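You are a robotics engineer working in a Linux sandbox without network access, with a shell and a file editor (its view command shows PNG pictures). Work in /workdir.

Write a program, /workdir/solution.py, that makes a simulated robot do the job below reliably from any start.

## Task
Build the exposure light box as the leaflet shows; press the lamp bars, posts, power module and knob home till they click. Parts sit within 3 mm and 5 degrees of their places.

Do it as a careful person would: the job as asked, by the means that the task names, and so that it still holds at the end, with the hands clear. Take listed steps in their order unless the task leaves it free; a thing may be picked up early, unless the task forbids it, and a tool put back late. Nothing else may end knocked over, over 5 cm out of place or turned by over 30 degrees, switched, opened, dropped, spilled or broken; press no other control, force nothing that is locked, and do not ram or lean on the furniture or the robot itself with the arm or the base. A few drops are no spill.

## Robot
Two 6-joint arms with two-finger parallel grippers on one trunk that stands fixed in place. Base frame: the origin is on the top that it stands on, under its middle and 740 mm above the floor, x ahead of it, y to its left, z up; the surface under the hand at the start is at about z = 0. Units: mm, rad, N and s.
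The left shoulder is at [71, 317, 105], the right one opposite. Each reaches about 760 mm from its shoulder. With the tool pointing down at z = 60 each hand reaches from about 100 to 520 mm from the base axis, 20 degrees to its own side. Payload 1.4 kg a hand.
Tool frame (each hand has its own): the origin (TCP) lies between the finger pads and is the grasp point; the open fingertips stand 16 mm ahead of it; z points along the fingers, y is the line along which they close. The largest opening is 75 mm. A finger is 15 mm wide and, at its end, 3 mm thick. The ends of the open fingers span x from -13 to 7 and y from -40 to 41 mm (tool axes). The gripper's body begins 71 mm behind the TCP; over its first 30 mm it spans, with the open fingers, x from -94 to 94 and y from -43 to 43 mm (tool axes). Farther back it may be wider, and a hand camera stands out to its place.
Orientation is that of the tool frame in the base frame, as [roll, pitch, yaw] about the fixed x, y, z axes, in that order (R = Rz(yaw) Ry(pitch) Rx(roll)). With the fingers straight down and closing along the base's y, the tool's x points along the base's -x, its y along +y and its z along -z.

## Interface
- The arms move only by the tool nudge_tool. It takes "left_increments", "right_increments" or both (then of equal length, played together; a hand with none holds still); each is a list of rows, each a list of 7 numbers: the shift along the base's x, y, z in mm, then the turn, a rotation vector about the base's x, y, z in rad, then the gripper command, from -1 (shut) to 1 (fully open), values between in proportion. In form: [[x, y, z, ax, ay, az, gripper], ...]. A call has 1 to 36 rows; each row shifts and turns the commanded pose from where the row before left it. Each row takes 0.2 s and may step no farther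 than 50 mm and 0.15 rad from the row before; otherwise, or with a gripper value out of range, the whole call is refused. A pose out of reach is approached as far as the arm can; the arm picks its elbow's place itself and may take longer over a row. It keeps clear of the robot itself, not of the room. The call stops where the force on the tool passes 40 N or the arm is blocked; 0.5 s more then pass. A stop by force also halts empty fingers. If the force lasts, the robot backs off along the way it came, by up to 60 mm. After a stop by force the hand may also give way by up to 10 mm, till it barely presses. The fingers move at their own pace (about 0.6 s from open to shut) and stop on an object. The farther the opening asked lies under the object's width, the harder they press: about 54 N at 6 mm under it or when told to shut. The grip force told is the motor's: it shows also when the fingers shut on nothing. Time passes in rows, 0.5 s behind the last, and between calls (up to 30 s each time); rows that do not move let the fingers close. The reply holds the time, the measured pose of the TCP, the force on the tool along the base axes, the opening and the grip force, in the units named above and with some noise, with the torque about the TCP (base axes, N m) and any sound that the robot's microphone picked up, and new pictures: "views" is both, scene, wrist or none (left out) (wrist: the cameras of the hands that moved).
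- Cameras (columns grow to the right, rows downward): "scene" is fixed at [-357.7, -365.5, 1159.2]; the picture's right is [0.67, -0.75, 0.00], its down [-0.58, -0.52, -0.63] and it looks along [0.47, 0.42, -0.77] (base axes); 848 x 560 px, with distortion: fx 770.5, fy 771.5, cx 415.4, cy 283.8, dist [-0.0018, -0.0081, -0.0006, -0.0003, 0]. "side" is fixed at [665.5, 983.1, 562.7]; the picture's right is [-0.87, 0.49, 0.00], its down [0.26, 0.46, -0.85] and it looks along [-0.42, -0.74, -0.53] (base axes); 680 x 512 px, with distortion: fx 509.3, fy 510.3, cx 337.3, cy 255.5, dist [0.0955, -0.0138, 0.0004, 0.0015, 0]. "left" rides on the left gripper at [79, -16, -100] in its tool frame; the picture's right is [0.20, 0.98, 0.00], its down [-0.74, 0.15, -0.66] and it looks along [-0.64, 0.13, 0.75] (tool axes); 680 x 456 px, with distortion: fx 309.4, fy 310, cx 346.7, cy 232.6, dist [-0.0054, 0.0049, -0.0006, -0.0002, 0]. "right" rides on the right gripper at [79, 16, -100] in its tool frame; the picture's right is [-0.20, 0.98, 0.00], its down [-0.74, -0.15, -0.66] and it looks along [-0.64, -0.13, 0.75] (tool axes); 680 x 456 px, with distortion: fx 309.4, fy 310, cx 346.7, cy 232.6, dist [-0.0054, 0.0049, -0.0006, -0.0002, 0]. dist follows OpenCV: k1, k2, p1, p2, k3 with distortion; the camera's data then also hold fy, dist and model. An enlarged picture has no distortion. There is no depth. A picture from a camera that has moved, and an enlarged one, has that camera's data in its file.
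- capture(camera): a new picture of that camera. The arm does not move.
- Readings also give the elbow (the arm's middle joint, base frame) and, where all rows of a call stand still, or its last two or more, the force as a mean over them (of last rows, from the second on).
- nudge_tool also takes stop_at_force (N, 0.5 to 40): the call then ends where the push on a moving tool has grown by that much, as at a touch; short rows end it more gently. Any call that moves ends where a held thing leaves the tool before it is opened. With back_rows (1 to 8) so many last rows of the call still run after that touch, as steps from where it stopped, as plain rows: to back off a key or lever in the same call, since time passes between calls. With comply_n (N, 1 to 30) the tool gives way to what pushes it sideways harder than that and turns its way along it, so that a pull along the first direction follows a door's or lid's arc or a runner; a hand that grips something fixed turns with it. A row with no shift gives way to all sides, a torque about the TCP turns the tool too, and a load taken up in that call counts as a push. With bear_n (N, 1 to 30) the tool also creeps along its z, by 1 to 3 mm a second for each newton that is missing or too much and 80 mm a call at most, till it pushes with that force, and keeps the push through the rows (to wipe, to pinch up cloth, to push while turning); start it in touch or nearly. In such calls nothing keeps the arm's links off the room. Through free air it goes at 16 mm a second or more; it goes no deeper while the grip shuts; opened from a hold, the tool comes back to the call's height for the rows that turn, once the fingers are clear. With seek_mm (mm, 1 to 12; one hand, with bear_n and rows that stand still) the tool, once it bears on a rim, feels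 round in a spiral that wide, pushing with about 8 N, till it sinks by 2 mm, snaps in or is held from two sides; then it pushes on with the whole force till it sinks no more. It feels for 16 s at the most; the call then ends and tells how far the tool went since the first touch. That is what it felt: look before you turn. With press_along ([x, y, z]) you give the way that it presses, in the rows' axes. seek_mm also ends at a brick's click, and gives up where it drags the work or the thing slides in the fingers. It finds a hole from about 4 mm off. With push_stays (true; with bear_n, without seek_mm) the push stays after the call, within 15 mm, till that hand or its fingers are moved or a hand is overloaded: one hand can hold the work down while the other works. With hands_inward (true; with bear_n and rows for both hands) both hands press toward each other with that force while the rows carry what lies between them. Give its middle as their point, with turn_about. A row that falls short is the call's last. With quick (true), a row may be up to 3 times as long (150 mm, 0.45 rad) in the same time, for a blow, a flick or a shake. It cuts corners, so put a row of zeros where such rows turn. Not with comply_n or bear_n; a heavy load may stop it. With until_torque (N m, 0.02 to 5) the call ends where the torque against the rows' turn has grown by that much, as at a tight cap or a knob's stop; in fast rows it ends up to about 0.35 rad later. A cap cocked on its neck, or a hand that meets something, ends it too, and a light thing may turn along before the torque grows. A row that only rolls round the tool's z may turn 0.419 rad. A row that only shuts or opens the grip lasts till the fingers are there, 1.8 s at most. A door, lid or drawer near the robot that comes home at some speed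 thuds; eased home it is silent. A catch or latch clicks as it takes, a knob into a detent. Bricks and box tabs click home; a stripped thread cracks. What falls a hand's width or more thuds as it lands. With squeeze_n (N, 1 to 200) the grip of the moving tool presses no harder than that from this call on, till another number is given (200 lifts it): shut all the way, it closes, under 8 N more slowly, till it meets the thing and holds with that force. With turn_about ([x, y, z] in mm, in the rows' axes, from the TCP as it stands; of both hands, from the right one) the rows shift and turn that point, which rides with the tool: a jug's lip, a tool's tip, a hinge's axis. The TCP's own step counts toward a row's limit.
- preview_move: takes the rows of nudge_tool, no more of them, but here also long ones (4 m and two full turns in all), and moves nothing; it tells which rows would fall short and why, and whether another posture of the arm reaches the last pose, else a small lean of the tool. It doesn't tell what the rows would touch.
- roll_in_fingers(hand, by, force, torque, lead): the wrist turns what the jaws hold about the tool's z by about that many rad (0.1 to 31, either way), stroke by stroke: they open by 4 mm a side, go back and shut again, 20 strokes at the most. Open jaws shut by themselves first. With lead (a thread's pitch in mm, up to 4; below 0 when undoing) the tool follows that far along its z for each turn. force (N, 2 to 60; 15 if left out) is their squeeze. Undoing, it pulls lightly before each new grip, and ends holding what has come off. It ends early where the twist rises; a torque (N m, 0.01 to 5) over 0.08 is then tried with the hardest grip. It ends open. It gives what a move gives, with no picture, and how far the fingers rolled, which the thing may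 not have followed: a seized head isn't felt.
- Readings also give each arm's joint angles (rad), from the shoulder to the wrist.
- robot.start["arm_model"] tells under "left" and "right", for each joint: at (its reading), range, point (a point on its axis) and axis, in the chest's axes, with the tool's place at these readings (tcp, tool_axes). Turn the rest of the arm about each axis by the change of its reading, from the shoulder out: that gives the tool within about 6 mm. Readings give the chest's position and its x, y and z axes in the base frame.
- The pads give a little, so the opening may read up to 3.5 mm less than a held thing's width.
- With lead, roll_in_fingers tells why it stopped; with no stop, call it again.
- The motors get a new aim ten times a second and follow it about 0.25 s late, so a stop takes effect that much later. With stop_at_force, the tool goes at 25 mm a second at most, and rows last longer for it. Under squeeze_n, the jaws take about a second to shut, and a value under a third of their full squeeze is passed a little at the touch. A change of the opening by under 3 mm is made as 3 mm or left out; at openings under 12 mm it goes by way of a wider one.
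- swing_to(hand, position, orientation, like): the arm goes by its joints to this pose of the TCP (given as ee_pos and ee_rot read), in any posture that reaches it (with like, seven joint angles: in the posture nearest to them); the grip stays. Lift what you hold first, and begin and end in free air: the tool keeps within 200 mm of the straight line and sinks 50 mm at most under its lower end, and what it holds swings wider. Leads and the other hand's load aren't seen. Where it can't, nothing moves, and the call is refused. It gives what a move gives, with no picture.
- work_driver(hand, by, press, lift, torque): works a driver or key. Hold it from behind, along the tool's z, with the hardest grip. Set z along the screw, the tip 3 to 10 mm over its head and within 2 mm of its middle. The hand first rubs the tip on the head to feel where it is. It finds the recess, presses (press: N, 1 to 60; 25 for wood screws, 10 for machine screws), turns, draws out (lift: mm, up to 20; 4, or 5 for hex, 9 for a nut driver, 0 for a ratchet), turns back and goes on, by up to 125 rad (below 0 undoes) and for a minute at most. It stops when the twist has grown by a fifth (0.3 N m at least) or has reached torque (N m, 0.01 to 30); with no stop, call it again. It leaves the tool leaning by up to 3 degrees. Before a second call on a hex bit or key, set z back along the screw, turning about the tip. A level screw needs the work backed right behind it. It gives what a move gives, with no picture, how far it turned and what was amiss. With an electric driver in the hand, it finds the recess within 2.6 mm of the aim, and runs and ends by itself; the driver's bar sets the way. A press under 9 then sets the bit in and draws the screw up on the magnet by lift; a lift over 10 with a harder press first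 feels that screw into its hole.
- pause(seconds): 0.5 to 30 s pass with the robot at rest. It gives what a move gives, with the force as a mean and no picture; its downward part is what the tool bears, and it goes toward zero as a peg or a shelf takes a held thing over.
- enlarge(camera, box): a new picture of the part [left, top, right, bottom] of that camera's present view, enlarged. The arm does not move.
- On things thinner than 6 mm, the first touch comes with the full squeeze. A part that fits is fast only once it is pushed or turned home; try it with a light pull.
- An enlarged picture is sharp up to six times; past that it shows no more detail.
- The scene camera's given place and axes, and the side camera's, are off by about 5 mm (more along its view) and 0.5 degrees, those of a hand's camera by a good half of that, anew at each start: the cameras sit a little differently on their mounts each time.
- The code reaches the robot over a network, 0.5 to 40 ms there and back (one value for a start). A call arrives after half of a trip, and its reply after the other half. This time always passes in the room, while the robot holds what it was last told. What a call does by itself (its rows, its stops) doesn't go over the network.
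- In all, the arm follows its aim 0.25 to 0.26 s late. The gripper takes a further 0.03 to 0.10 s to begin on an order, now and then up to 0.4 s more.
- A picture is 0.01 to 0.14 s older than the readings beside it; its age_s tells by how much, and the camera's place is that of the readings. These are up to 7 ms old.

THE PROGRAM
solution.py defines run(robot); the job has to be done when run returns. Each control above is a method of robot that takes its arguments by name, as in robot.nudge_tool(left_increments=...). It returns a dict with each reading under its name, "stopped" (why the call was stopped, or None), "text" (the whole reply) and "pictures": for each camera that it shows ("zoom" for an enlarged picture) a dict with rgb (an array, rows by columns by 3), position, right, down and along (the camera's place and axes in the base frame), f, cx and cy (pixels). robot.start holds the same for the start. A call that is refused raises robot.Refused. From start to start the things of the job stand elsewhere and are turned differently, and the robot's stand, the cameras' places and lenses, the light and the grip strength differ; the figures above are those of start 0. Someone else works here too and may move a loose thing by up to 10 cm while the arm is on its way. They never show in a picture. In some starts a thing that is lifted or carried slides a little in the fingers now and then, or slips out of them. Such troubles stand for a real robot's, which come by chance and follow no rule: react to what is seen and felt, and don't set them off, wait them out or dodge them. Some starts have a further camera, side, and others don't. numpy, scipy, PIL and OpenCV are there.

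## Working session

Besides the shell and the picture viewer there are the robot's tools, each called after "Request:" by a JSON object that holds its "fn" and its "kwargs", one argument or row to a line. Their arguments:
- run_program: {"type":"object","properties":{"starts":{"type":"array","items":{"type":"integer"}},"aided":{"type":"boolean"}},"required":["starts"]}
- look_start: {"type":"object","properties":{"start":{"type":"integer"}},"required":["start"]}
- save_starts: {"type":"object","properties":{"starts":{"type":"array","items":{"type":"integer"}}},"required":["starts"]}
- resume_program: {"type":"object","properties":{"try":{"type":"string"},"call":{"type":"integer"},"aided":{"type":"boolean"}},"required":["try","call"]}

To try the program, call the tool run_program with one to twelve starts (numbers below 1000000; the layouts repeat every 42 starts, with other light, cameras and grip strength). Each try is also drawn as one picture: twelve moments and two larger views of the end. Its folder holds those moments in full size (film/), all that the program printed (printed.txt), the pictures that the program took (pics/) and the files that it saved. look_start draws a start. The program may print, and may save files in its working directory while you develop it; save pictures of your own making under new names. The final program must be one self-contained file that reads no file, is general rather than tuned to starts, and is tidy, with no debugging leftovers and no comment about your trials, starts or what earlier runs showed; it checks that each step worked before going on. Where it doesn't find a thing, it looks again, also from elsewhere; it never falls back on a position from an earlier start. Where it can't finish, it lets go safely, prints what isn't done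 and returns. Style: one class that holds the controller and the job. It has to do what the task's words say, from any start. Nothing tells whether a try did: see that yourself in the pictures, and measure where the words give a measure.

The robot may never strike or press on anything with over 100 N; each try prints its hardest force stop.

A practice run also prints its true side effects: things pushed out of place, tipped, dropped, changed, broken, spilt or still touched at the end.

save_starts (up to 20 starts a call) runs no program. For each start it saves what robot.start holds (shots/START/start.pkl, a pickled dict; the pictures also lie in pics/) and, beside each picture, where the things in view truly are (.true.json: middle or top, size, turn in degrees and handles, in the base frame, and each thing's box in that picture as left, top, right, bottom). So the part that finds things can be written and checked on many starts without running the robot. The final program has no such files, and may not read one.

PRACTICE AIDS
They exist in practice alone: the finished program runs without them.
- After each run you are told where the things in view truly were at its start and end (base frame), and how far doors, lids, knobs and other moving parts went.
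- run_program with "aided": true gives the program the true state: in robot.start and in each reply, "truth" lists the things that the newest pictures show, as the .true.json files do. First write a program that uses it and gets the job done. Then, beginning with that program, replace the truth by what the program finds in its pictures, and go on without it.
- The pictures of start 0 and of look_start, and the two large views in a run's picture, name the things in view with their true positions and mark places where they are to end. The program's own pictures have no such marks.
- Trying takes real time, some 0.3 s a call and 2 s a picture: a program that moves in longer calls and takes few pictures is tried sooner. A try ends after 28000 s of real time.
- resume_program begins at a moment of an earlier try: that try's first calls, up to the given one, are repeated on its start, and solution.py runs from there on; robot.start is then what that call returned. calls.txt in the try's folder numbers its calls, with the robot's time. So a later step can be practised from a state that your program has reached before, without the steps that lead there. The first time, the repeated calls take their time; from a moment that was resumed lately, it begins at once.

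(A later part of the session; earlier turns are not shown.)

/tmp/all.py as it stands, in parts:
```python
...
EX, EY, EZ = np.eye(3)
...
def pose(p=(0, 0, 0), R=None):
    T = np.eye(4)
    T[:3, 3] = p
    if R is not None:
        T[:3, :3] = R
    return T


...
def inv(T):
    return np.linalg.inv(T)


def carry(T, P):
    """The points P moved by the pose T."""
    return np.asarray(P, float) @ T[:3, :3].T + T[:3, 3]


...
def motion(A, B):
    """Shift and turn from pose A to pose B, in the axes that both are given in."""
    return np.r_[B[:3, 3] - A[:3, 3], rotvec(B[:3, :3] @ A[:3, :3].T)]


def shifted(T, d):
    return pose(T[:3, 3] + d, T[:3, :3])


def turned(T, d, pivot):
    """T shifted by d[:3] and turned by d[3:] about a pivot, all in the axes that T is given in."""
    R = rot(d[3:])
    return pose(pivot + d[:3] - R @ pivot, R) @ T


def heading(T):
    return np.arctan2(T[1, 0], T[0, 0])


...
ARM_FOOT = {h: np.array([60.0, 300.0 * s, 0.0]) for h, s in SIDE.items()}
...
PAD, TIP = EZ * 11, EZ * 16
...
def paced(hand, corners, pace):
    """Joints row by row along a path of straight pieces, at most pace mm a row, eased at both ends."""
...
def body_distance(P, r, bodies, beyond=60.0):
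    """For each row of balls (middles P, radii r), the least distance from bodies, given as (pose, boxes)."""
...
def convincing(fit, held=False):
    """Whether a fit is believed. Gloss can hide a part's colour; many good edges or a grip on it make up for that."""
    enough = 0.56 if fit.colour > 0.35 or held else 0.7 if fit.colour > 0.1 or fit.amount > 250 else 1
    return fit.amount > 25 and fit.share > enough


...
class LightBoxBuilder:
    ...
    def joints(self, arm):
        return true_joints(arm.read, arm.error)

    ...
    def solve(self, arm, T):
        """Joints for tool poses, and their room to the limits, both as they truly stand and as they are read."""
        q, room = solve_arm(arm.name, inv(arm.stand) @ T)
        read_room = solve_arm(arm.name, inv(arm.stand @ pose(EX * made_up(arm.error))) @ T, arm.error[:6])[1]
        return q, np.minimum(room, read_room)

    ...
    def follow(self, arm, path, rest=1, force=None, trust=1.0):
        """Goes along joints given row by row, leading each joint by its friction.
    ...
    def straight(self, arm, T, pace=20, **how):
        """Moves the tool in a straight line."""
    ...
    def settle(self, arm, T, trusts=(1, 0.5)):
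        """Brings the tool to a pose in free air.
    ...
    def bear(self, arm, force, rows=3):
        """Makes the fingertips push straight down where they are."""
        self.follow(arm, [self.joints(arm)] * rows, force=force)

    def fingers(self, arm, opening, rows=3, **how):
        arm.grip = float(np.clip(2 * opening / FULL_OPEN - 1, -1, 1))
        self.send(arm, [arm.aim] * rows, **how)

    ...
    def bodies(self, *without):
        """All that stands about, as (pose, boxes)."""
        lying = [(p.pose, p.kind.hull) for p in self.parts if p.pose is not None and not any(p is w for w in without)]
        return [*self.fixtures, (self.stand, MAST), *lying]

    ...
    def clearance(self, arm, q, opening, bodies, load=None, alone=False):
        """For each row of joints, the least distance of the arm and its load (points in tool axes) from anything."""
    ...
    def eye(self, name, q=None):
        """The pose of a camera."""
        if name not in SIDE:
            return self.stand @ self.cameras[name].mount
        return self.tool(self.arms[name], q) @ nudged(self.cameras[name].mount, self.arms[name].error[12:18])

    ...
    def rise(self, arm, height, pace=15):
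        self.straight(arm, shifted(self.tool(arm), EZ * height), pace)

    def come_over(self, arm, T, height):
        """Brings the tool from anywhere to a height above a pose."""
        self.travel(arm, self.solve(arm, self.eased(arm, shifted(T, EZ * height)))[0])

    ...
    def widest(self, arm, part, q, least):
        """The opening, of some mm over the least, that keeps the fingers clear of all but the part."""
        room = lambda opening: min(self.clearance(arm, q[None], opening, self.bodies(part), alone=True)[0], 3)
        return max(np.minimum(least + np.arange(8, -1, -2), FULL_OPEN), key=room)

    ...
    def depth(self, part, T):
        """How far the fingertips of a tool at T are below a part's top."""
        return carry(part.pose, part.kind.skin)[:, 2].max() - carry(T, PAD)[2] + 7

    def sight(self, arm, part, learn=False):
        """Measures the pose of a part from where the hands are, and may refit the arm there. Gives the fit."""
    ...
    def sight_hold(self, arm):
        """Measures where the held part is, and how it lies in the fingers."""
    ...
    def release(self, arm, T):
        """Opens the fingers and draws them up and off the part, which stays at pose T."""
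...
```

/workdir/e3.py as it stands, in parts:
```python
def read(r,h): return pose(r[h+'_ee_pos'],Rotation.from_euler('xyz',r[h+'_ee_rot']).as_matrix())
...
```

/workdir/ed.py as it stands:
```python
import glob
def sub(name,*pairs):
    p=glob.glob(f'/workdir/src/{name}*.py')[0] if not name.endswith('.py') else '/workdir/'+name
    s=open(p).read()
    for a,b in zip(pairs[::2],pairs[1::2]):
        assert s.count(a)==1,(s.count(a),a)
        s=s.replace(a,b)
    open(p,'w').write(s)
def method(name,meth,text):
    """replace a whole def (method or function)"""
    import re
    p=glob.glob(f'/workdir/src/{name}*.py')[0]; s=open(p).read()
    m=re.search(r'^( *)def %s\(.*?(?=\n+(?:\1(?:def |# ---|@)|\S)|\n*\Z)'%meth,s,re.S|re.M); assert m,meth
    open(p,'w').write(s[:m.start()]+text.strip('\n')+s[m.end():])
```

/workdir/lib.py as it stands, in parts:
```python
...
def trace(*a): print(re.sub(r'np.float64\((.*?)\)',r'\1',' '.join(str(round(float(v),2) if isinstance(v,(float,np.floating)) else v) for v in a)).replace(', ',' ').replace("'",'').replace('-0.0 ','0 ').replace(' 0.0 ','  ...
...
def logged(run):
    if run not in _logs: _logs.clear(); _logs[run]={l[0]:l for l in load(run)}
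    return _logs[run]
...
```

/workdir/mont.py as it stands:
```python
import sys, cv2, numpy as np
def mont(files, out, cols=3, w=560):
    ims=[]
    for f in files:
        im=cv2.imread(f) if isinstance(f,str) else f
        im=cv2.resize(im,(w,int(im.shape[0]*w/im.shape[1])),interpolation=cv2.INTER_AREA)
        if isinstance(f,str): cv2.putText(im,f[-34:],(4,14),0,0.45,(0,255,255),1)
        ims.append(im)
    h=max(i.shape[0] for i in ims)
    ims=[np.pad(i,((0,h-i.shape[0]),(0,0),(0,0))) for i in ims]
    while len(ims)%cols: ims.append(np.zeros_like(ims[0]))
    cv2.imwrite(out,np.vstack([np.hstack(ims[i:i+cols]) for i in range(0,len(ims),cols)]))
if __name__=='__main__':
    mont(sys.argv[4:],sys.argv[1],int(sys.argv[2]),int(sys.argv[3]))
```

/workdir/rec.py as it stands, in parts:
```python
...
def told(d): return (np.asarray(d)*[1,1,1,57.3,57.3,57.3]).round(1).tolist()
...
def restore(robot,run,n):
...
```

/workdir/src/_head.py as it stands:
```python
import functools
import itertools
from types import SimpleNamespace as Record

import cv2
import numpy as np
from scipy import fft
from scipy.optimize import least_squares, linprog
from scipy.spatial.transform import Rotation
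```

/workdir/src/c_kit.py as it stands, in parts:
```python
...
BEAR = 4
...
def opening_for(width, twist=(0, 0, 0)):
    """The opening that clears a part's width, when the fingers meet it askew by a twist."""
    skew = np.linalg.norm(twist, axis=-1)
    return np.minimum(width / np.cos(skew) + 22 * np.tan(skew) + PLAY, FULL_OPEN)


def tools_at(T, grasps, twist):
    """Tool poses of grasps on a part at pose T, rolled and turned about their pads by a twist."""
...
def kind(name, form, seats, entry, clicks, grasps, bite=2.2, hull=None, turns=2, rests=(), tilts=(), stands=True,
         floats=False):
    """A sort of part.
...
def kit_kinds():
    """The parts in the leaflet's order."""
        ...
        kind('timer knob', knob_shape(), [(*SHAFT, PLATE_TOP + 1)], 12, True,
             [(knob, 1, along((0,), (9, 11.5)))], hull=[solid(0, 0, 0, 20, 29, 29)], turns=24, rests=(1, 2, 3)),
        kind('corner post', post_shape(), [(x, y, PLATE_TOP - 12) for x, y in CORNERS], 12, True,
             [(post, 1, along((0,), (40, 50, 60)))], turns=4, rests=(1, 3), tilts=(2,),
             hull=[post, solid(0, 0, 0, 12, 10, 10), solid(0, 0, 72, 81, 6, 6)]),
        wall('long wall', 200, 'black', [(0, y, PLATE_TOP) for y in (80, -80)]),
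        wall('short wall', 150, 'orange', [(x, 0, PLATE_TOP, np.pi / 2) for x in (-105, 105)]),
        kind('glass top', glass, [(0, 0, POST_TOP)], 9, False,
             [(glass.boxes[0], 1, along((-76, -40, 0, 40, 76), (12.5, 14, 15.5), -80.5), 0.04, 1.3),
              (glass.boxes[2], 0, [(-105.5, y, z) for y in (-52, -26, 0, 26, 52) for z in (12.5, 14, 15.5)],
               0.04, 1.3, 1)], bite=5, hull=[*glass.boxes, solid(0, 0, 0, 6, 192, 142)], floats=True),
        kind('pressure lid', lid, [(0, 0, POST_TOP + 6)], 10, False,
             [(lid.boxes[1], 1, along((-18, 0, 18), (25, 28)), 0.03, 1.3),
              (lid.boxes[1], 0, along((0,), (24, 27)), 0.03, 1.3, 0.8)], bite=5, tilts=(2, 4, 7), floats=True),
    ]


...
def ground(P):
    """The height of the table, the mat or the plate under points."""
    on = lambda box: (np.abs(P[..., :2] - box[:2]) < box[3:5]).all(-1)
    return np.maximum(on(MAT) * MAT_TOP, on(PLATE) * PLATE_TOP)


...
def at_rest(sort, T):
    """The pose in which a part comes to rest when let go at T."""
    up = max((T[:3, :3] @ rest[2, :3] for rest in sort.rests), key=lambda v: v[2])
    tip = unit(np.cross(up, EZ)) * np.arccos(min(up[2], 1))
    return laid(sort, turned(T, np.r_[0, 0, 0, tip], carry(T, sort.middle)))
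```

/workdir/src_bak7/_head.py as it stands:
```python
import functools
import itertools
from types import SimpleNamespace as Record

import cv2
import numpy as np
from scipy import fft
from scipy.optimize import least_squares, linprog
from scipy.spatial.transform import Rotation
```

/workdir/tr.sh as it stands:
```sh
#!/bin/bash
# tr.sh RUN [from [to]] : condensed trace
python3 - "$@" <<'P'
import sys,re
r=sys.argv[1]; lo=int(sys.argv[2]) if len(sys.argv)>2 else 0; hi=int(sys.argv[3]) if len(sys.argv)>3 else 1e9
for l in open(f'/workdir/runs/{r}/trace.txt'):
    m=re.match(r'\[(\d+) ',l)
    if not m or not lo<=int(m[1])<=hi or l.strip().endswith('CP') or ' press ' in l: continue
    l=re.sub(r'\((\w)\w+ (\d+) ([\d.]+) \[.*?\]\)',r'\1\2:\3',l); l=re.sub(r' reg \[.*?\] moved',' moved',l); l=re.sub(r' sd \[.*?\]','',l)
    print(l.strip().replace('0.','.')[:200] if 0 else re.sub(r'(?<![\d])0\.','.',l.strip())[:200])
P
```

```bash
cd /workdir
./tr.sh 024_start11; cat runs/024_start11/calls.txt | tail -28 | cut -c1-110; python3 - <<'E'
from lib import *
L=logged('024_start11')
for n,l in L.items():
    r=l[3]; print(n,l[1],l[2].get('camera'),r.get('left_opening'),r.get('left_ft_force'),r.get('left_ft_torque'),[(t['centre'],t['tilt'],t['foot_top_z']) for t in r.get('truth') or [] if t['name']=='glass top'])
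E
```

```text
[857 t1293] plan glass top 11.74 [(left [-350.0 59.0 9.0] 50 2.3 [-.25 0 .0]) (left [.0 0 102.0] 50 13.5 .0)]
[861 t1297] inspect glass top [562] .94 .89 [s533:.94 s544:.96 l397:.93] moved [.7 0 .6 0 0 .0] true ([1.4 0 .8] -.4 0)
[861 t1297] plan glass top 11.63 [(left [-349.0 59.0 10.0] 50 2.9 [-.25 0 .0]) (left [.0 0 102.0] 50 13.5 .0)]
[862 t1297] X before .01 [([-350.3 58.6 17.0] [9.0 25.0] 50.0 0)]
[871 t1306] sight .89 .9 [s487:.93 s433:.96 l242:.73 r261:.87] moved [-1.0 -.5 -.7 0 0 -.0] true ([.3 -.5 .1] -.4 0)
[872 t1308] at grasp [3.3 1.9 -.2 .1 .3 .2]
[874 t1312] shut 19.1 [-3.8 .8 4.4 -.4 .2 .5]
[882 t1317] hold 18.9 [.25 .22 .39] .7 [s273:.33 s238:.47 r208:.31 l126:.49] moved [-8.1 8.0 -41.4 -1.3 1.9 .6] true ([-14.8 7.5 -17.5] 1.4 2)
[882 t1317] MISHAP the glass top is not made out in the fingers
857 1292.6 s enlarge
858 1297.3 s nudge_tool
859 1297.3 s enlarge
860 1297.4 s enlarge
861 1297.5 s enlarge
862 1298.5 s capture
863 1299.3 s nudge_tool
864 1301.9 s nudge_tool
865 1303.4 s nudge_tool
866 1305.0 s nudge_tool
867 1305.7 s nudge_tool
868 1305.7 s enlarge
869 1305.8 s enlarge
870 1306.0 s capture
871 1306.1 s enlarge
872 1308.2 s nudge_tool
873 1309.5 s nudge_tool
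874 1311.5 s nudge_tool
875 1312.8 s nudge_tool
876 1314.5 s nudge_tool
877 1315.9 s nudge_tool
878 1316.6 s nudge_tool
879 1316.7 s enlarge
880 1316.8 s enlarge
881 1317.0 s capture
882 1317.0 s enlarge
883 1319.1 s nudge_tool
884 1320.9 s nudge_tool
0 start None 18.7 [0.1, 0.2, -0.1] [0.01, 0.0, -0.02] [([802.0, 444.0, 17.0], 0, [9.0, 25.0])]
858 nudge_tool None 18.7 [-2.1, -0.1, -1.5] [0.0, -0.01, -0.03] [([802.0, 444.0, 17.0], 0, [9.0, 25.0])]
859 enlarge scene None None None [([802.0, 444.0, 17.0], 0, [9.0, 25.0])]
860 enlarge left None None None [([802.0, 444.0, 17.0], 0, [9.0, 25.0])]
861 enlarge side None None None [([802.0, 444.0, 17.0], 0, [9.0, 25.0])]
862 capture scene None None None [([802.0, 444.0, 17.0], 0, [9.0, 25.0])]
863 nudge_tool None 31.9 [-2.5, 0.0, -1.3] [0.0, -0.04, 0.0] [([802.0, 444.0, 17.0], 0, [9.0, 25.0])]
864 nudge_tool None 31.9 [5.0, 1.3, 0.0] [0.01, 0.04, -0.04] [([802.0, 444.0, 17.0], 0, [9.0, 25.0])]
865 nudge_tool None 31.9 [0.2, -0.9, 0.2] [-0.01, -0.02, -0.02] [([802.0, 444.0, 17.0], 0, [9.0, 25.0])]
866 nudge_tool None 31.9 [1.3, -1.1, 0.1] [-0.01, 0.02, 0.02] [([802.0, 444.0, 17.0], 0, [9.0, 25.0])]
867 nudge_tool None 31.9 [0.5, 0.2, 0.9] [0.0, 0.01, -0.02] [([802.0, 444.0, 17.0], 0, [9.0, 25.0])]
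868 enlarge scene None None None [([802.0, 444.0, 17.0], 0, [9.0, 25.0])]
869 enlarge right None None None [([802.0, 444.0, 17.0], 0, [9.0, 25.0])]
870 capture left None None None [([802.0, 444.0, 17.0], 0, [9.0, 25.0])]
871 enlarge side None None None [([802.0, 444.0, 17.0], 0, [9.0, 25.0])]
872 nudge_tool None 31.9 [1.1, -0.3, -0.4] [-0.02, 0.0, 0.0] [([802.0, 444.0, 17.0], 0, [9.0, 25.0])]
873 nudge_tool None 31.9 [-2.4, 0.6, -0.1] [0.02, -0.02, -0.02] [([802.0, 444.0, 17.0], 0, [9.0, 25.0])]
874 nudge_tool None 19.1 [0.3, -0.7, -0.4] [0.13, 0.16, 0.02] [([802.0, 444.0, 17.0], 0, [9.0, 25.0])]
875 nudge_tool None 19.1 [-3.8, 0.4, -0.7] [0.04, 0.01, 0.0] [([802.0, 444.0, 17.0], 0, [9.0, 25.0])]
876 nudge_tool None 19.1 [2.6, 0.4, -0.8] [0.04, 0.1, -0.01] [([794.0, 442.0, 17.0], 0, [9.0, 25.0])]
877 nudge_tool None 18.9 [1.2, 0.9, -2.9] [0.11, 0.16, 0.01] [([783.0, 441.0, 21.0], 2, [8.0, 33.0])]
878 nudge_tool None 18.9 [0.7, 0.0, -3.6] [0.1, 0.17, -0.01] [([783.0, 441.0, 21.0], 2, [8.0, 33.0])]
879 enlarge scene None None None [([783.0, 441.0, 21.0], 2, [8.0, 33.0])]
880 enlarge right None None None [([783.0, 441.0, 21.0], 2, [8.0, 33.0])]
881 capture left None None None [([783.0, 441.0, 21.0], 2, [8.0, 33.0])]
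882 enlarge side None None None [([783.0, 441.0, 21.0], 2, [8.0, 33.0])]
883 nudge_tool None 18.9 [1.2, 0.5, -2.9] [0.12, 0.16, -0.03] [([783.0, 441.0, 21.0], 2, [8.0, 33.0])]
884 nudge_tool None 0.0 [-0.2, 0.3, 0.0] [0.0, 0.0, -0.04] [([787.0, 436.0, 17.0], 0, [9.0, 25.0])]
```

```bash
cd /workdir && cat > t49.py <<'E'
from lib import *
import sys
for run in sys.argv[1:]:
    tr=open(f'runs/{run}/trace.txt').read().splitlines()
    for name in('glass top','pressure lid'):
        ns=[int(re.match(r'\[(\d+)',l)[1]) for l in tr if 'plan '+name in l and l.count('(')==1]
        for n in ns:
            b=restore(None,run,n); arm=next(a for a in b.arms.values() if a.part); G=inv(arm.hold)
            print(run,name,'pinch',arm.pinch,'now',carry(G,PAD),'lean',np.degrees(np.arccos(-G[2,2])).round(),'x up',G[2,0].round(2),'tilt',np.degrees(np.arccos(arm.part.pose[2,2])).round(1),'F',arm.force,arm.opening)
E
python3 t49.py 021_start1 021_start14 023_start0 023_start10 023_start12 023_start13
```

```text
021_start1 glass top pinch [-105.5    0.    12.5] now [-104.13    0.87   15.36] lean 27.0 x up -0.46 tilt 5.3 F [-1.7  0.8 -4.3] 18.5
021_start1 pressure lid pinch [ 0.  0. 24.] now [-0.12  1.   24.13] lean 30.0 x up -0.5 tilt 1.7 F [-0.6  0.7 -3.5] 69.6
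021_start14 glass top pinch [  0.  -80.5  12.5] now [  0.64 -79.69  12.85] lean 0.0 x up 0.0 tilt 3.4 F [ 0.4  0.4 -4.5] 18.5
021_start14 pressure lid pinch [ 0.  0. 24.] now [-1.13  1.75 28.15] lean 40.0 x up -0.65 tilt 1.8 F [ 0.3  0.1 -1.9] 69.6
023_start0 glass top pinch [  0.  -80.5  12.5] now [  0.18 -80.73  12.66] lean 10.0 x up -0.17 tilt 3.7 F [-0.1  0.4 -3.9] 18.7
023_start0 pressure lid pinch [ 0.  0. 24.] now [ 0.18  5.02 44.14] lean 30.0 x up -0.51 tilt 1.2 F [-0.9  1.2 -2.1] 69.1
023_start10 glass top pinch [  0.  -80.5  12.5] now [  0.16 -80.7   15.18] lean 0.0 x up 0.0 tilt 3.8 F [ 1.1  0.6 -3.3] 18.7
023_start10 pressure lid pinch [ 0.  0. 24.] now [-1.58  3.32 25.82] lean 30.0 x up -0.51 tilt 1.6 F [-1.5  0.8 -2.7] 69.4
023_start12 glass top pinch [  0.  -80.5  12.5] now [ -4.2  -79.89  13.7 ] lean 29.0 x up -0.49 tilt 4.7 F [-0.3 -1.2 -4.3] 18.4
023_start12 pressure lid pinch [ 0.  0. 24.] now [ 0.25 -0.15 24.3 ] lean 30.0 x up -0.5 tilt 1.7 F [-0.7  0.2 -2.9] 69.7
023_start13 glass top pinch [  0.  -80.5  12.5] now [ -1.12 -79.1   13.63] lean 10.0 x up -0.17 tilt 3.5 F [-0.3 -0.2 -4.3] 18.6
023_start13 pressure lid pinch [ 0.  0. 24.] now [ 0.05 -0.38 24.14] lean 30.0 x up -0.5 tilt 1.5 F [ 0.   0.5 -2.8] 69.7
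```

```bash
cd /workdir && ./tr.sh 023_start0 | tail -13 | cut -c1-170; cat > t50.py <<'E'
from lib import *
b=restore(None,'023_start11',857); sort=b.kinds[6]; part=next(p for p in b.parts if p.kind is sort); arm=b.arms['left']; print(carry(arm.stand,ARM_FOOT['left']),np.degrees(heading(part.pose)))
pads=sort.grasps[:,:3]@np.r_[PAD,1]; lean=np.degrees(np.arccos(-sort.grasps[:,2,2])).round(); cen=np.abs(pads[:,:2]).min(1)<1
G=(sort.turns[:,None]@sort.grasps[cen]).reshape(-1,4,4); ln=np.tile(lean[cen],2); bodies=b.bodies(part)[2:]
rng=np.random.default_rng(0); out=[]
for _ in range(20000):
    d=rng.normal(size=3)*(60,60,.5); T=turned(part.pose,np.r_[d[:2],0,0,0,d[2]],part.pose[:3,3])
    if ground(T[:3,3])!=9 or body_distance(carry(T,sort.skin)[None],0,bodies)[0]<4: continue
    room=b.solve(arm,T@G)[1]; out.append([*d[:2],np.degrees(d[2])]+[room[ln<=l].max() for l in(30,40,50)])
out=np.array(out); print(len(out))
for k in (3,4,5): print(out[np.argsort(-out[:,k])[:3]])
o=out[np.abs(out[:,2])<25]
for k in (3,4,5): print(o[np.argsort(-o[:,k])[:3]])
E
python3 t50.py
```

```text
[972 t1543] hold 69.1 [.33 .38 .77] .85 [l242:.66 s288:.83 s97:.91] moved [-.3 -5.6 -20.0 -.5 -.2 -.3] true ([.8 .1 -1.4] -.5 1)
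[972 t1543] plan pressure lid .36 [(left [.0 0 109.0] 30 36.9 .0)]
[979 t1556] hold 69.1 [.84 .87] .89 [s263:.85 s235:.92 l239:.75 r180:.97] moved [.2 .3 1.3 .1 -.2 .1] true ([.8 -.1 -1.1] .2 0)
[986 t1562] hold 69.1 [.86] .9 [s264:.85 s239:.91 l239:.78 r190:.94] moved [.7 -.4 -.1 0 0 .0] true ([.3 .2 -.9] .1 0)
[988 t1568] land 0 [-.6 -.7 -7.1 0 -.1 -.2] 6.83 [ 2.  -.4 -1.5]
[993 t1569] hold 69.1 [.86] .89 [s261:.84 s242:.91 l241:.77 r193:.95] moved [-.7 .2 0 .0 0 .1] true ([.4 -.3 -1.1] -.2 0)
[993 t1569]   seen [-1.3 -.6 -7.1 0 -.2 -.2] 6.83
[994 t1572] lowered [-2.1 -.1 2.0 .3 -.2 -.0] [ 1.  -.2 -1.9] 69.1
[994 t1572] centre [-2.07 -.11  .  ]
[996 t1576] centre [1.03 1.08 .  ]
[998 t1579] centre [ .52 -.17  .  ]
[1007 t1586] sight .82 .88 [s287:.75 s265:.93 r233:.79 l217:.8] moved [-.1 -.9 -1.0 0 -.2 .0] true ([.4 .2 -1.0] 0 0)
[1007 t1586] SEATED pressure lid False [-.1 -.9 -1.0 0 -.2 .0]
[ 210.65 -445.14   -0.55] -3.0581751903412755
7460
[[105.22 -57.04   2.59   0.11   0.61   0.95]
 [ 81.57 -48.96 -13.39   0.09   0.09   0.65]
 [100.88 -58.15   1.16   0.08   0.57   0.92]]
[[105.22 -57.04   2.59   0.11   0.61   0.95]
 [107.06 -51.35   5.16   0.05   0.59   0.99]
 [100.88 -58.15   1.16   0.08   0.57   0.92]]
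[[107.06 -51.35   5.16   0.05   0.59   0.99]
 [105.22 -57.04   2.59   0.11   0.61   0.95]
 [ 93.97 -55.32   2.95  -0.03   0.48   0.95]]
[[105.22 -57.04   2.59   0.11   0.61   0.95]
 [ 81.57 -48.96 -13.39   0.09   0.09   0.65]
 [100.88 -58.15   1.16   0.08   0.57   0.92]]
[[105.22 -57.04   2.59   0.11   0.61   0.95]
 [107.06 -51.35   5.16   0.05   0.59   0.99]
 [100.88 -58.15   1.16   0.08   0.57   0.92]]
[[107.06 -51.35   5.16   0.05   0.59   0.99]
 [105.22 -57.04   2.59   0.11   0.61   0.95]
 [ 93.97 -55.32   2.95  -0.03   0.48   0.95]]
```

```bash
cd /workdir && cat > e_.py <<'E'
from ed import *
method('q_handle','take','''
    def straddle(self, arm, part, T):
        """Brings the open fingers round a part to the tool pose T, corrected by a last look."""
        height, pad, trim = self.depth(part, T), carry(T, PAD), np.zeros(3)
        self.come_over(arm, T, height + 27)
        self.settle(arm, shifted(T, EZ * (height + 12)))
        fit = self.sight(arm, part)
        if not convincing(fit):
            raise RuntimeError(f'the {part.kind.name} is not where it was')
        seen = self.eye(arm.name) @ fit.seen[arm.name] if arm.name in fit.seen else fit.pose
        T = shifted(T, (carry(seen @ inv(part.pose), pad) - pad) * (1, 1, 0.5))
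        for _ in range(4):
            self.settle(arm, shifted(T, trim + EZ * (height + 5)), (0.5,))
            self.straight(arm, shifted(T, trim), 6, force=0)
            miss = carry(self.tool(arm), PAD) - carry(T, PAD)
            trace('at grasp', miss)
            if miss[2] < 5:
                return
            trim += np.r_[self.random.normal(size=2) * 0.7 - 0.4 * miss[:2].clip(-3, 3), 0]
            self.straight(arm, shifted(T, EZ * (height + 10)), rest=0, force=0)
        raise RuntimeError(f'the fingers do not get round the {part.kind.name}')

    def take(self, move):
        """Grips a part and lifts it. Fingers that meet it askew bear down, so as not to ride over it."""
        arm, part, twist = move.arm, move.take.part, move.take.twist
        T, part.seen_by = tools_at(move.take.pose, move.grasp[None], twist)[0], None
        opening = self.widest(arm, part, self.solve(arm, T)[0], opening_for(move.width, twist))
        self.fingers(arm, opening, 1)
        self.straddle(arm, part, T)
        if twist.any():
            self.bear(arm, BEAR)
        self.fingers(arm, 0, 6, squeeze_n=200)
        trace('shut', arm.opening, told(motion(T, self.tool(arm))))
        if twist.any():
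            self.bear(arm, 0)
        if not -4 < arm.opening - move.width < 2 + 20 * np.linalg.norm(twist):
            self.fingers(arm, opening, 4)
            raise RuntimeError(f'the fingers missed the {part.kind.name}')
        arm.part, arm.source, arm.width, arm.pinch = part, move.take, move.width, carry(move.grasp, PAD)
        arm.hold = arm.lie = inv(move.grasp)
        if part.kind.floats and (twist.any() or np.abs(arm.pinch[:2]).min() > 1):
            arm.hold = inv(self.tool(arm)) @ move.take.pose
            return self.haul(arm)
        self.rise(arm, move.take.rise, 8)
        self.rise(arm, 25)
        self.sight_hold(arm)

    def haul(self, arm):
        """Slides a part that is too heavy for the grip on it to where it can be taken better, and lets go."""
        sort, tool, bodies = arm.part.kind, self.tool(arm), self.bodies(arm.part)
        slid = lambda d: turned(tool, d, carry(tool, PAD))

        def cost(d):
            room = self.solve(arm, slid(d) @ arm.hold @ sort.turns[:, None] @ sort.grasps)[1]
            return (sort.costs + 0.15 / (room.clip(0) + 0.1) - 20 * room.clip(None, 0)).min() + abs(d[5])

        for d in sorted(self.random.normal(size=(1500, 6)) * (60, 60, 0, 0, 0, 0.2), key=cost):
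            tools = np.array([slid(d * share) for share in np.linspace(0.1, 1, 10)])
            (q, room), poses = self.solve(arm, tools), tools @ arm.hold
            if (room.min() > 0.015 and np.ptp(ground(poses[:, :3, 3])) == 0
                    and body_distance(np.array([carry(T, sort.skin) for T in poses]), 0, bodies[2:]).min() > 6
                    and self.clearance(arm, q, arm.opening, bodies).min() > 0):
                trace('haul', told(d), cost(d))
                self.follow(arm, paced(arm.name, [self.joints(arm), *q], 5), force=0.5)
                break
        self.release(arm, at_rest(sort, self.tool(arm) @ arm.hold))
''')
sub('c_kit',"(12.5, 14, 15.5), -80.5), 0.04, 1.3)","(12.5, 14, 15.5), -80.5), 0.08, 1.3)","               0.04, 1.3, 1)]","               0.08, 1.3, 0.4)]")
E
python3 e_.py; python3 - <<'E'
from lib import *
s=kit_kinds()[6]; pads=s.grasps[:,:3]@np.r_[PAD,1]
for p in np.unique(pads[:,:2].round(),axis=0): print(p, s.costs[(np.abs(pads[:,:2]-p)<1).all(1)].min().round(1))
E
```

```text
[-106.  -52.] 4.8
[-106.  -26.] 2.7
[-106.    0.] 1.3
[-106.   26.] 2.7
[-106.   52.] 4.8
[-76. -80.] 6.3
[-40. -80.] 3.4
[  0. -80.] 0.9
[ 40. -80.] 3.4
[ 76. -80.] 6.3
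```

```bash
cd /workdir && ls src && wc -l src/* && cat mk.sh
```

```text
# Notes (keep up to date)
Leaflet order: 4 lamp bars; knob+power module; 4 posts; 2 long (black) walls; 2 short (orange) walls; glass top; lid.
shots/0..29 = saved starts (layouts 30..41 not yet seen).  mont.py: python3 mont.py out.png cols width files...
_head.py
a_geom.py
b_shapes.py
c_kit.py
d_vision.py
e_search.py
m_class.py
n_look.py
o_find.py
p_plan.py
q_handle.py
r_fit.py
s_job.py
    10 src/_head.py
   219 src/a_geom.py
    99 src/b_shapes.py
   294 src/c_kit.py
   231 src/d_vision.py
    85 src/e_search.py
   190 src/m_class.py
   259 src/n_look.py
    67 src/o_find.py
   114 src/p_plan.py
   178 src/q_handle.py
   136 src/r_fit.py
    77 src/s_job.py
  1959 total
#!/bin/bash
# mk.sh main.py  -> dev build with recorder
cd /workdir; cat src/_head.py src/[a-y]*.py $1 rec.py > solution.py; python3 -m py_compile solution.py
```

```bash
cd /workdir && cat src/_head.py src/a_geom.py src/b_shapes.py
```

```text
import functools
import itertools
from types import SimpleNamespace as Record

import cv2
import numpy as np
from scipy import fft
from scipy.optimize import least_squares, linprog
from scipy.spatial.transform import Rotation

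# ---------------------------------------------------------------- poses

EX, EY, EZ = np.eye(3)


def unit(v):
    return np.asarray(v, float) / (np.linalg.norm(v, axis=-1, keepdims=True) + 1e-12)


def rot(v):
    """Rotation matrix of a rotation vector."""
    return cv2.Rodrigues(np.array(v, float))[0]


def rotvec(R):
    return Rotation.from_matrix(np.array(R)[..., :3, :3]).as_rotvec()


def pose(p=(0, 0, 0), R=None):
    T = np.eye(4)
    T[:3, 3] = p
    if R is not None:
        T[:3, :3] = R
    return T


def flat(x, y, z, yaw=0.0):
    return pose((x, y, z), rot(EZ * yaw))


def inv(T):
    return np.linalg.inv(T)


def carry(T, P):
    """The points P moved by the pose T."""
    return np.asarray(P, float) @ T[:3, :3].T + T[:3, 3]


def nudged(T, d):
    """T shifted by d[:3] and turned by d[3:], both in its own axes."""
    return T @ pose(d[:3], rot(d[3:]))


def gap(A, B):
    """Shift and turn from pose A to pose B, in A's axes."""
    D = inv(A) @ B
    return np.concatenate([D[..., :3, 3], rotvec(D)], -1)


def motion(A, B):
    """Shift and turn from pose A to pose B, in the axes that both are given in."""
    return np.r_[B[:3, 3] - A[:3, 3], rotvec(B[:3, :3] @ A[:3, :3].T)]


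def shifted(T, d):
    return pose(T[:3, 3] + d, T[:3, :3])


def turned(T, d, pivot):
    """T shifted by d[:3] and turned by d[3:] about a pivot, all in the axes that T is given in."""
    R = rot(d[3:])
    return pose(pivot + d[:3] - R @ pivot, R) @ T


def heading(T):
    return np.arctan2(T[1, 0], T[0, 0])


# ---------------------------------------------------------------- arms

SIDE = {'left': 1.0, 'right': -1.0}
ARM_FOOT = {h: np.array([60.0, 300.0 * s, 0.0]) for h, s in SIDE.items()}
SHOULDER = np.array([20.0, 0.0, 105.0])
UPPER, FORE, WRIST = 264.0, np.array([245.0, 0.0, 60.0]), 74.0
TCP_FROM_WRIST = np.array([44.0, 0.0, 166.3])
PAD, TIP = EZ * 11, EZ * 16
TOOL_AT_ZERO = np.array([[0.0, 0, 1], [0, 1, 0], [-1, 0, 0]])
JOINT_LOW = np.array([-2.4, -1.536, -1.30, -1.536, -1.536, -2.059])
JOINT_HIGH = np.array([2.4, 2.059, 1.483, 1.536, 1.536, 2.059])
JOINT_AXIS = (2, 1, 1, 1, 2, 0)
HOME = np.array([0, 0.46, -0.29, 1.4, 0, 0])
LINK_WEIGHT = np.array([0.0, 13.7, 9.8, 4.5, 3.5, 7.4])
STIFFNESS = np.array([80.0, 80, 80, 10, 10, 10])
FRICTION_LAG = np.array([2.3, 3.5, 1.5, 1.5, 1, 2]) / 1000
RUN_UP = np.array([14, 7, 7, 10, 22, 22]) / 1000
SWINGS = ((1.1, 1.1), (2.0, 2.0), (0.1, 0.1), (-0.4, 0.7), (0.7, -0.4))
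# Expected errors of an arm: joint offsets, sag per N m, the shift and turn of its camera, and those of its foot.
ARM_SPREAD = np.r_[1e-4, 0.012, 0.012, [0.04] * 3, 1e-5, 0.001, 0.001, [0.006] * 3, [3.0] * 3, [0.005] * 3,
                   12, 12, 3, 0.008, 0.018, 0.02]


def joints_of(hand, angles):
    """The six joints, counted alike for both arms, from the robot's seven readings."""
    a, s = angles, -SIDE[hand]
    return np.array([s * a[0], a[1], a[3] - np.pi / 2, a[4], -s * (a[5] - np.pi / 2), s * a[6]])


def about(axis, angle):
    """Rotations about a coordinate axis, for an array of angles."""
    i, j = (axis + 1) % 3, (axis + 2) % 3
    R = np.zeros(np.shape(angle) + (3, 3))
    R[..., axis, axis] = 1
    R[..., i, i] = R[..., j, j] = np.cos(angle)
    R[..., j, i] = np.sin(angle)
    R[..., i, j] = -R[..., j, i]
    return R


def chain(hand, q):
    """Places and orientations of the six joints, and the tool's pose, for joints q (..., 6)."""
    q = np.asarray(q, float)
    links = (SHOULDER, EZ * UPPER, FORE, EX * WRIST, np.zeros(3), TOOL_AT_ZERO @ TCP_FROM_WRIST)
    R, p = np.eye(3), ARM_FOOT[hand] + np.zeros(q.shape[:-1] + (3,))
    places, turns = [], []
    for j, link in enumerate(links):
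        R = R @ about(JOINT_AXIS[j], q[..., j])
        places.append(p)
        turns.append(R)
        p = p + R @ link
    T = np.zeros(q.shape[:-1] + (4, 4))
    T[..., :3, :3], T[..., :3, 3], T[..., 3, 3] = R @ TOOL_AT_ZERO, p, 1
    return np.stack(places, -2), np.stack(turns, -3), T


def tool_pose(hand, q):
    return chain(hand, q)[2]


def solve_arm(hand, T, offsets=0):
    """Joints for tool poses T (..., 4, 4), and how far they stay from any limit (rad; below 0: out of reach)."""
    R = T[..., :3, :3]
    w = T[..., :3, 3] - R @ TCP_FROM_WRIST - ARM_FOOT[hand]
    q1 = np.arctan2(w[..., 1], w[..., 0])
    M = about(2, -q1) @ R @ TOOL_AT_ZERO.T
    pitch = np.arctan2(-M[..., 2, 0], M[..., 0, 0])
    q5 = np.arcsin(np.clip(M[..., 1, 0], -1, 1))
    q6 = np.arctan2(-M[..., 1, 2], M[..., 1, 1])
    r = np.hypot(w[..., 0], w[..., 1]) - SHOULDER[0] - WRIST * np.cos(pitch)
    z = w[..., 2] - SHOULDER[2] + WRIST * np.sin(pitch)
    fore, rise = np.linalg.norm(FORE), np.arctan2(FORE[2], FORE[0])
    c = (r * r + z * z - UPPER ** 2 - fore ** 2) / (2 * UPPER * fore)
    bend = np.arccos(np.clip(c, -1, 1))
    q2 = np.arctan2(r, z) - np.arctan2(fore * np.sin(bend), UPPER + fore * np.cos(bend))
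    q3 = bend + rise - np.pi / 2
    q = np.stack([q1, q2, q3, pitch - q2 - q3, q5, q6], -1) - offsets
    room = np.minimum(q - JOINT_LOW, JOINT_HIGH - q).min(-1)
    return q, np.minimum(room, 2 * (0.995 - c))


def wrist_radius(q):
    """How far the wrist stands ahead of the first joint's axis, near which the arm can't be steered."""
    wrist = chain('left', q)[0][..., 4, :] - ARM_FOOT['left']
    return wrist[..., 0] * np.cos(q[..., 0]) + wrist[..., 1] * np.sin(q[..., 0])


def joint_axes(turns):
    return np.stack([turns[..., j, :, k] for j, k in enumerate(JOINT_AXIS)], -2)


def jacobian(q):
    """The tool's shift (m) and turn per radian of each joint, in the robot's axes."""
    places, turns, T = chain('left', q)
    axes = joint_axes(turns)
    return np.concatenate([np.cross(axes, T[..., None, :3, 3] - places) / 1000, axes], -1).swapaxes(-1, -2)


def press_lead(q):
    """How far each joint's command must lead it for the fingertips to push down with one newton."""
    places, turns, T = chain('left', q)
    levers = (T[..., :3, :] @ np.r_[PAD, 1])[..., None, :] - places
    return (np.cross(levers / 1000, -EZ) * joint_axes(turns)).sum(-1) / STIFFNESS


def own_weight(q):
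    """The torque (N m) that the arm's weight puts on each joint."""
    places, turns, T = chain('left', q)
    middles = (places + np.concatenate([places[..., 1:, :], T[..., None, :3, 3]], -2)) / 2
    beyond = np.triu(np.ones((6, 6))) * LINK_WEIGHT
    levers = beyond @ middles - beyond.sum(1)[:, None] * places
    return (np.cross(levers / 1000, -EZ) * joint_axes(turns)).sum(-1)


def made_up(error):
    """How far the joints' offsets draw the tool back at home. The robot's readings make up for that."""
    return (tool_pose('left', HOME) - tool_pose('left', HOME + error[:6]))[0, 3]


def true_joints(q, error):
    """Where joints that read q truly stand, given their offsets and their sag per N m."""
    J = jacobian(q)
    ahead = np.linalg.solve(J @ J.swapaxes(-1, -2) + np.eye(6) * 0.02 ** 2, J)[..., 0, :] / 1000
    q = q + error[:6] + made_up(error) * ahead
    return q + error[6:12] * own_weight(q)


def read_joints(q, error):
    read = q - error[:6]
    for _ in range(10):
        read = read + 0.9 * (q - true_joints(read, error))
    return read


def parked(hand, swing=1.1):
    """Joints of an arm that is drawn up and back, and swung out to its own side."""
    return np.array([SIDE[hand] * swing, -0.35, -0.1, 1.35, 0, 0])


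def paced(hand, corners, pace):
    """Joints row by row along a path of straight pieces, at most pace mm a row, eased at both ends."""
    fine = np.vstack([np.linspace(a, b, 24) for a, b in zip(corners, corners[1:])])
    T = tool_pose(hand, fine)
    turn = np.linalg.norm(rotvec(inv(T[:-1]) @ T[1:]), axis=1)
    step = np.maximum(np.linalg.norm(np.diff(T[:, :3, 3], axis=0), axis=1), 330 * turn)
    run = np.r_[0, np.cumsum(np.maximum(step, 220 * np.abs(np.diff(fine, axis=0)).max(1)) + 1e-9)]
    n = int(run[-1] / pace + min(1.9, 4 * run[-1] / pace)) + 1
    speed = np.minimum(np.minimum(np.arange(n), np.arange(n)[::-1]) * 0.35 + 0.35, 1)
    at = np.cumsum(speed) / speed.sum() * run[-1]
    return np.stack([np.interp(at, run, joint) for joint in fine.T], 1)
# ---------------------------------------------------------------- shapes

ANY, DARKER = np.zeros(3), -unit([1, 1, 1])


def edge(a, b, face, other, tone=ANY, step=3.0, trim=1.0, smooth=False):
    """Points along an edge between two faces; tone is the change of colour on leaving the first face."""
    a, b = np.array(a, float), np.array(b, float)
    length = np.linalg.norm(b - a)
    n = max(2, int(length / step + 0.25))
    along = unit(b - a)
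    points = a + np.outer(trim + (np.arange(n) + 0.5) / n * (length - 2 * trim), along)
    return np.hstack([points, np.tile(np.r_[along, face, other, tone, smooth], (n, 1))])


def rim(x, y, z, dx, dy, wall=1, up=1, **how):
    """Edges of a level rectangle: a block's rim (wall 1), a pocket's (-1) or a printed patch's (0)."""
    corners = [np.array([x + i * dx / 2, y + j * dy / 2, z]) for i, j in ((-1, -1), (1, -1), (1, 1), (-1, 1))]
    edges = []
    for a, b in zip(corners, corners[1:] + corners[:1]):
        out = np.cross(unit(b - a), EZ)
        ends = (a, b) if (wall > 0) == (up > 0) else (b, a)
        edges.append(edge(*ends, EZ * up, out * wall, **how))
    return edges


def block(x, y, z0, z1, dx, dy, step=3.0, trim=1.0):
    """The twelve edges of an upright block."""
    edges = rim(x, y, z1, dx, dy, step=step, trim=trim) + rim(x, y, z0, dx, dy, up=-1, step=step, trim=trim)
    for i, j in itertools.product((-1, 1), repeat=2):
        at = (x + i * dx / 2, y + j * dy / 2)
        edges.append(edge((*at, z0), (*at, z1), EX * i, EY * j, step=step, trim=trim))
    return edges


def ring(x, y, z, radius, wall=1, up=1, tone=ANY):
    a = np.linspace(0, 2 * np.pi, int(np.clip(radius * 4, 16, 48)), endpoint=False)
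    out = np.c_[np.cos(a), np.sin(a), 0 * a]
    ones = np.ones((len(a), 1))
    return [np.hstack([(x, y, z) + out * radius, np.cross(EZ, out) * wall * up, ones * EZ * up, out * wall,
                       ones * tone, 0 * ones])]


def barrel(x, y, z0, z1, radius, step=2.0):
    """Lines up a cylinder's side, of which only those on its outline show."""
    n = 48
    out = lambda k: np.array([np.cos(2 * np.pi * k / n), np.sin(2 * np.pi * k / n), 0])
    return [edge((x, y, z0) + out(k) * radius, (x, y, z1) + out(k) * radius, out(k - 0.5), out(k + 0.5),
                 step=step, trim=0.5, smooth=True) for k in range(n)]


def solid(x, y, z0, z1, dx, dy):
    """An upright box as its middle and half sizes."""
    return [x, y, (z0 + z1) / 2, dx / 2, dy / 2, (z1 - z0) / 2]


def shape(edges, boxes, paints):
    """How a thing looks: its edges, the boxes that hide what is behind them, and boxes of a named colour."""
    e = np.vstack(edges)
    return Record(edges=e, points=e[:, :3], along=e[:, 3:6], face=e[:, 6:9], other=e[:, 9:12], tone=e[:, 12:15],
                  smooth=e[:, 15] > 0, boxes=np.array(boxes, float).reshape(-1, 6),
                  paints=[(colour, np.array(box, float)) for colour, box in paints])


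def grouped(members):
    """One shape out of several, given as (shape, shift)."""
    return shape([np.c_[f.points + d, f.edges[:, 3:]] for f, d in members],
                 np.vstack([f.boxes + np.r_[d, 0, 0, 0] for f, d in members]),
                 [(colour, box + np.r_[d, 0, 0, 0]) for f, d in members for colour, box in f.paints])


def box_distance(P, box):
    d = np.abs(P - box[:3]) - box[3:]
    return np.sqrt((np.maximum(d, 0) ** 2).sum(-1)) + np.minimum(d.max(-1), 0)


def body_distance(P, r, bodies, beyond=60.0):
    """For each row of balls (middles P, radii r), the least distance from bodies, given as (pose, boxes)."""
    least = np.full(P.shape[:-1], beyond)
    r = np.broadcast_to(r, least.shape)
    for T, boxes in bodies:
        middles, halves = carry(T, boxes[:, :3]), boxes[:, 3:] @ np.abs(T[:3, :3]).T
        near = P[..., 2] - r < (middles + halves)[:, 2].max() + beyond
        local = carry(inv(T), P[near])
        least[near] = np.min([least[near]] + [box_distance(local, box) - r[near] for box in boxes], 0)
    return least.min(-1)


def ball_distance(P, r, Q, s):
    """For each row, the least distance between two sets of balls."""
    square = (P * P).sum(-1)[..., None] + (Q * Q).sum(-1)[..., None, :] - 2 * P @ np.swapaxes(Q, -1, -2)
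    return (np.sqrt(np.maximum(square, 0)) - r[:, None] - s).min((-1, -2))


def skin(boxes, step=22, grow=0.0):
    """Points all over boxes."""
    boxes = np.array(boxes, float) + np.r_[0, 0, 0, grow, grow, grow]
    return np.vstack([np.stack(np.meshgrid(*[np.linspace(c - h, c + h, int(2 * abs(h) / step) + 2)
                                             for c, h in zip(b[:3], b[3:])]), -1).reshape(-1, 3) for b in boxes])
```

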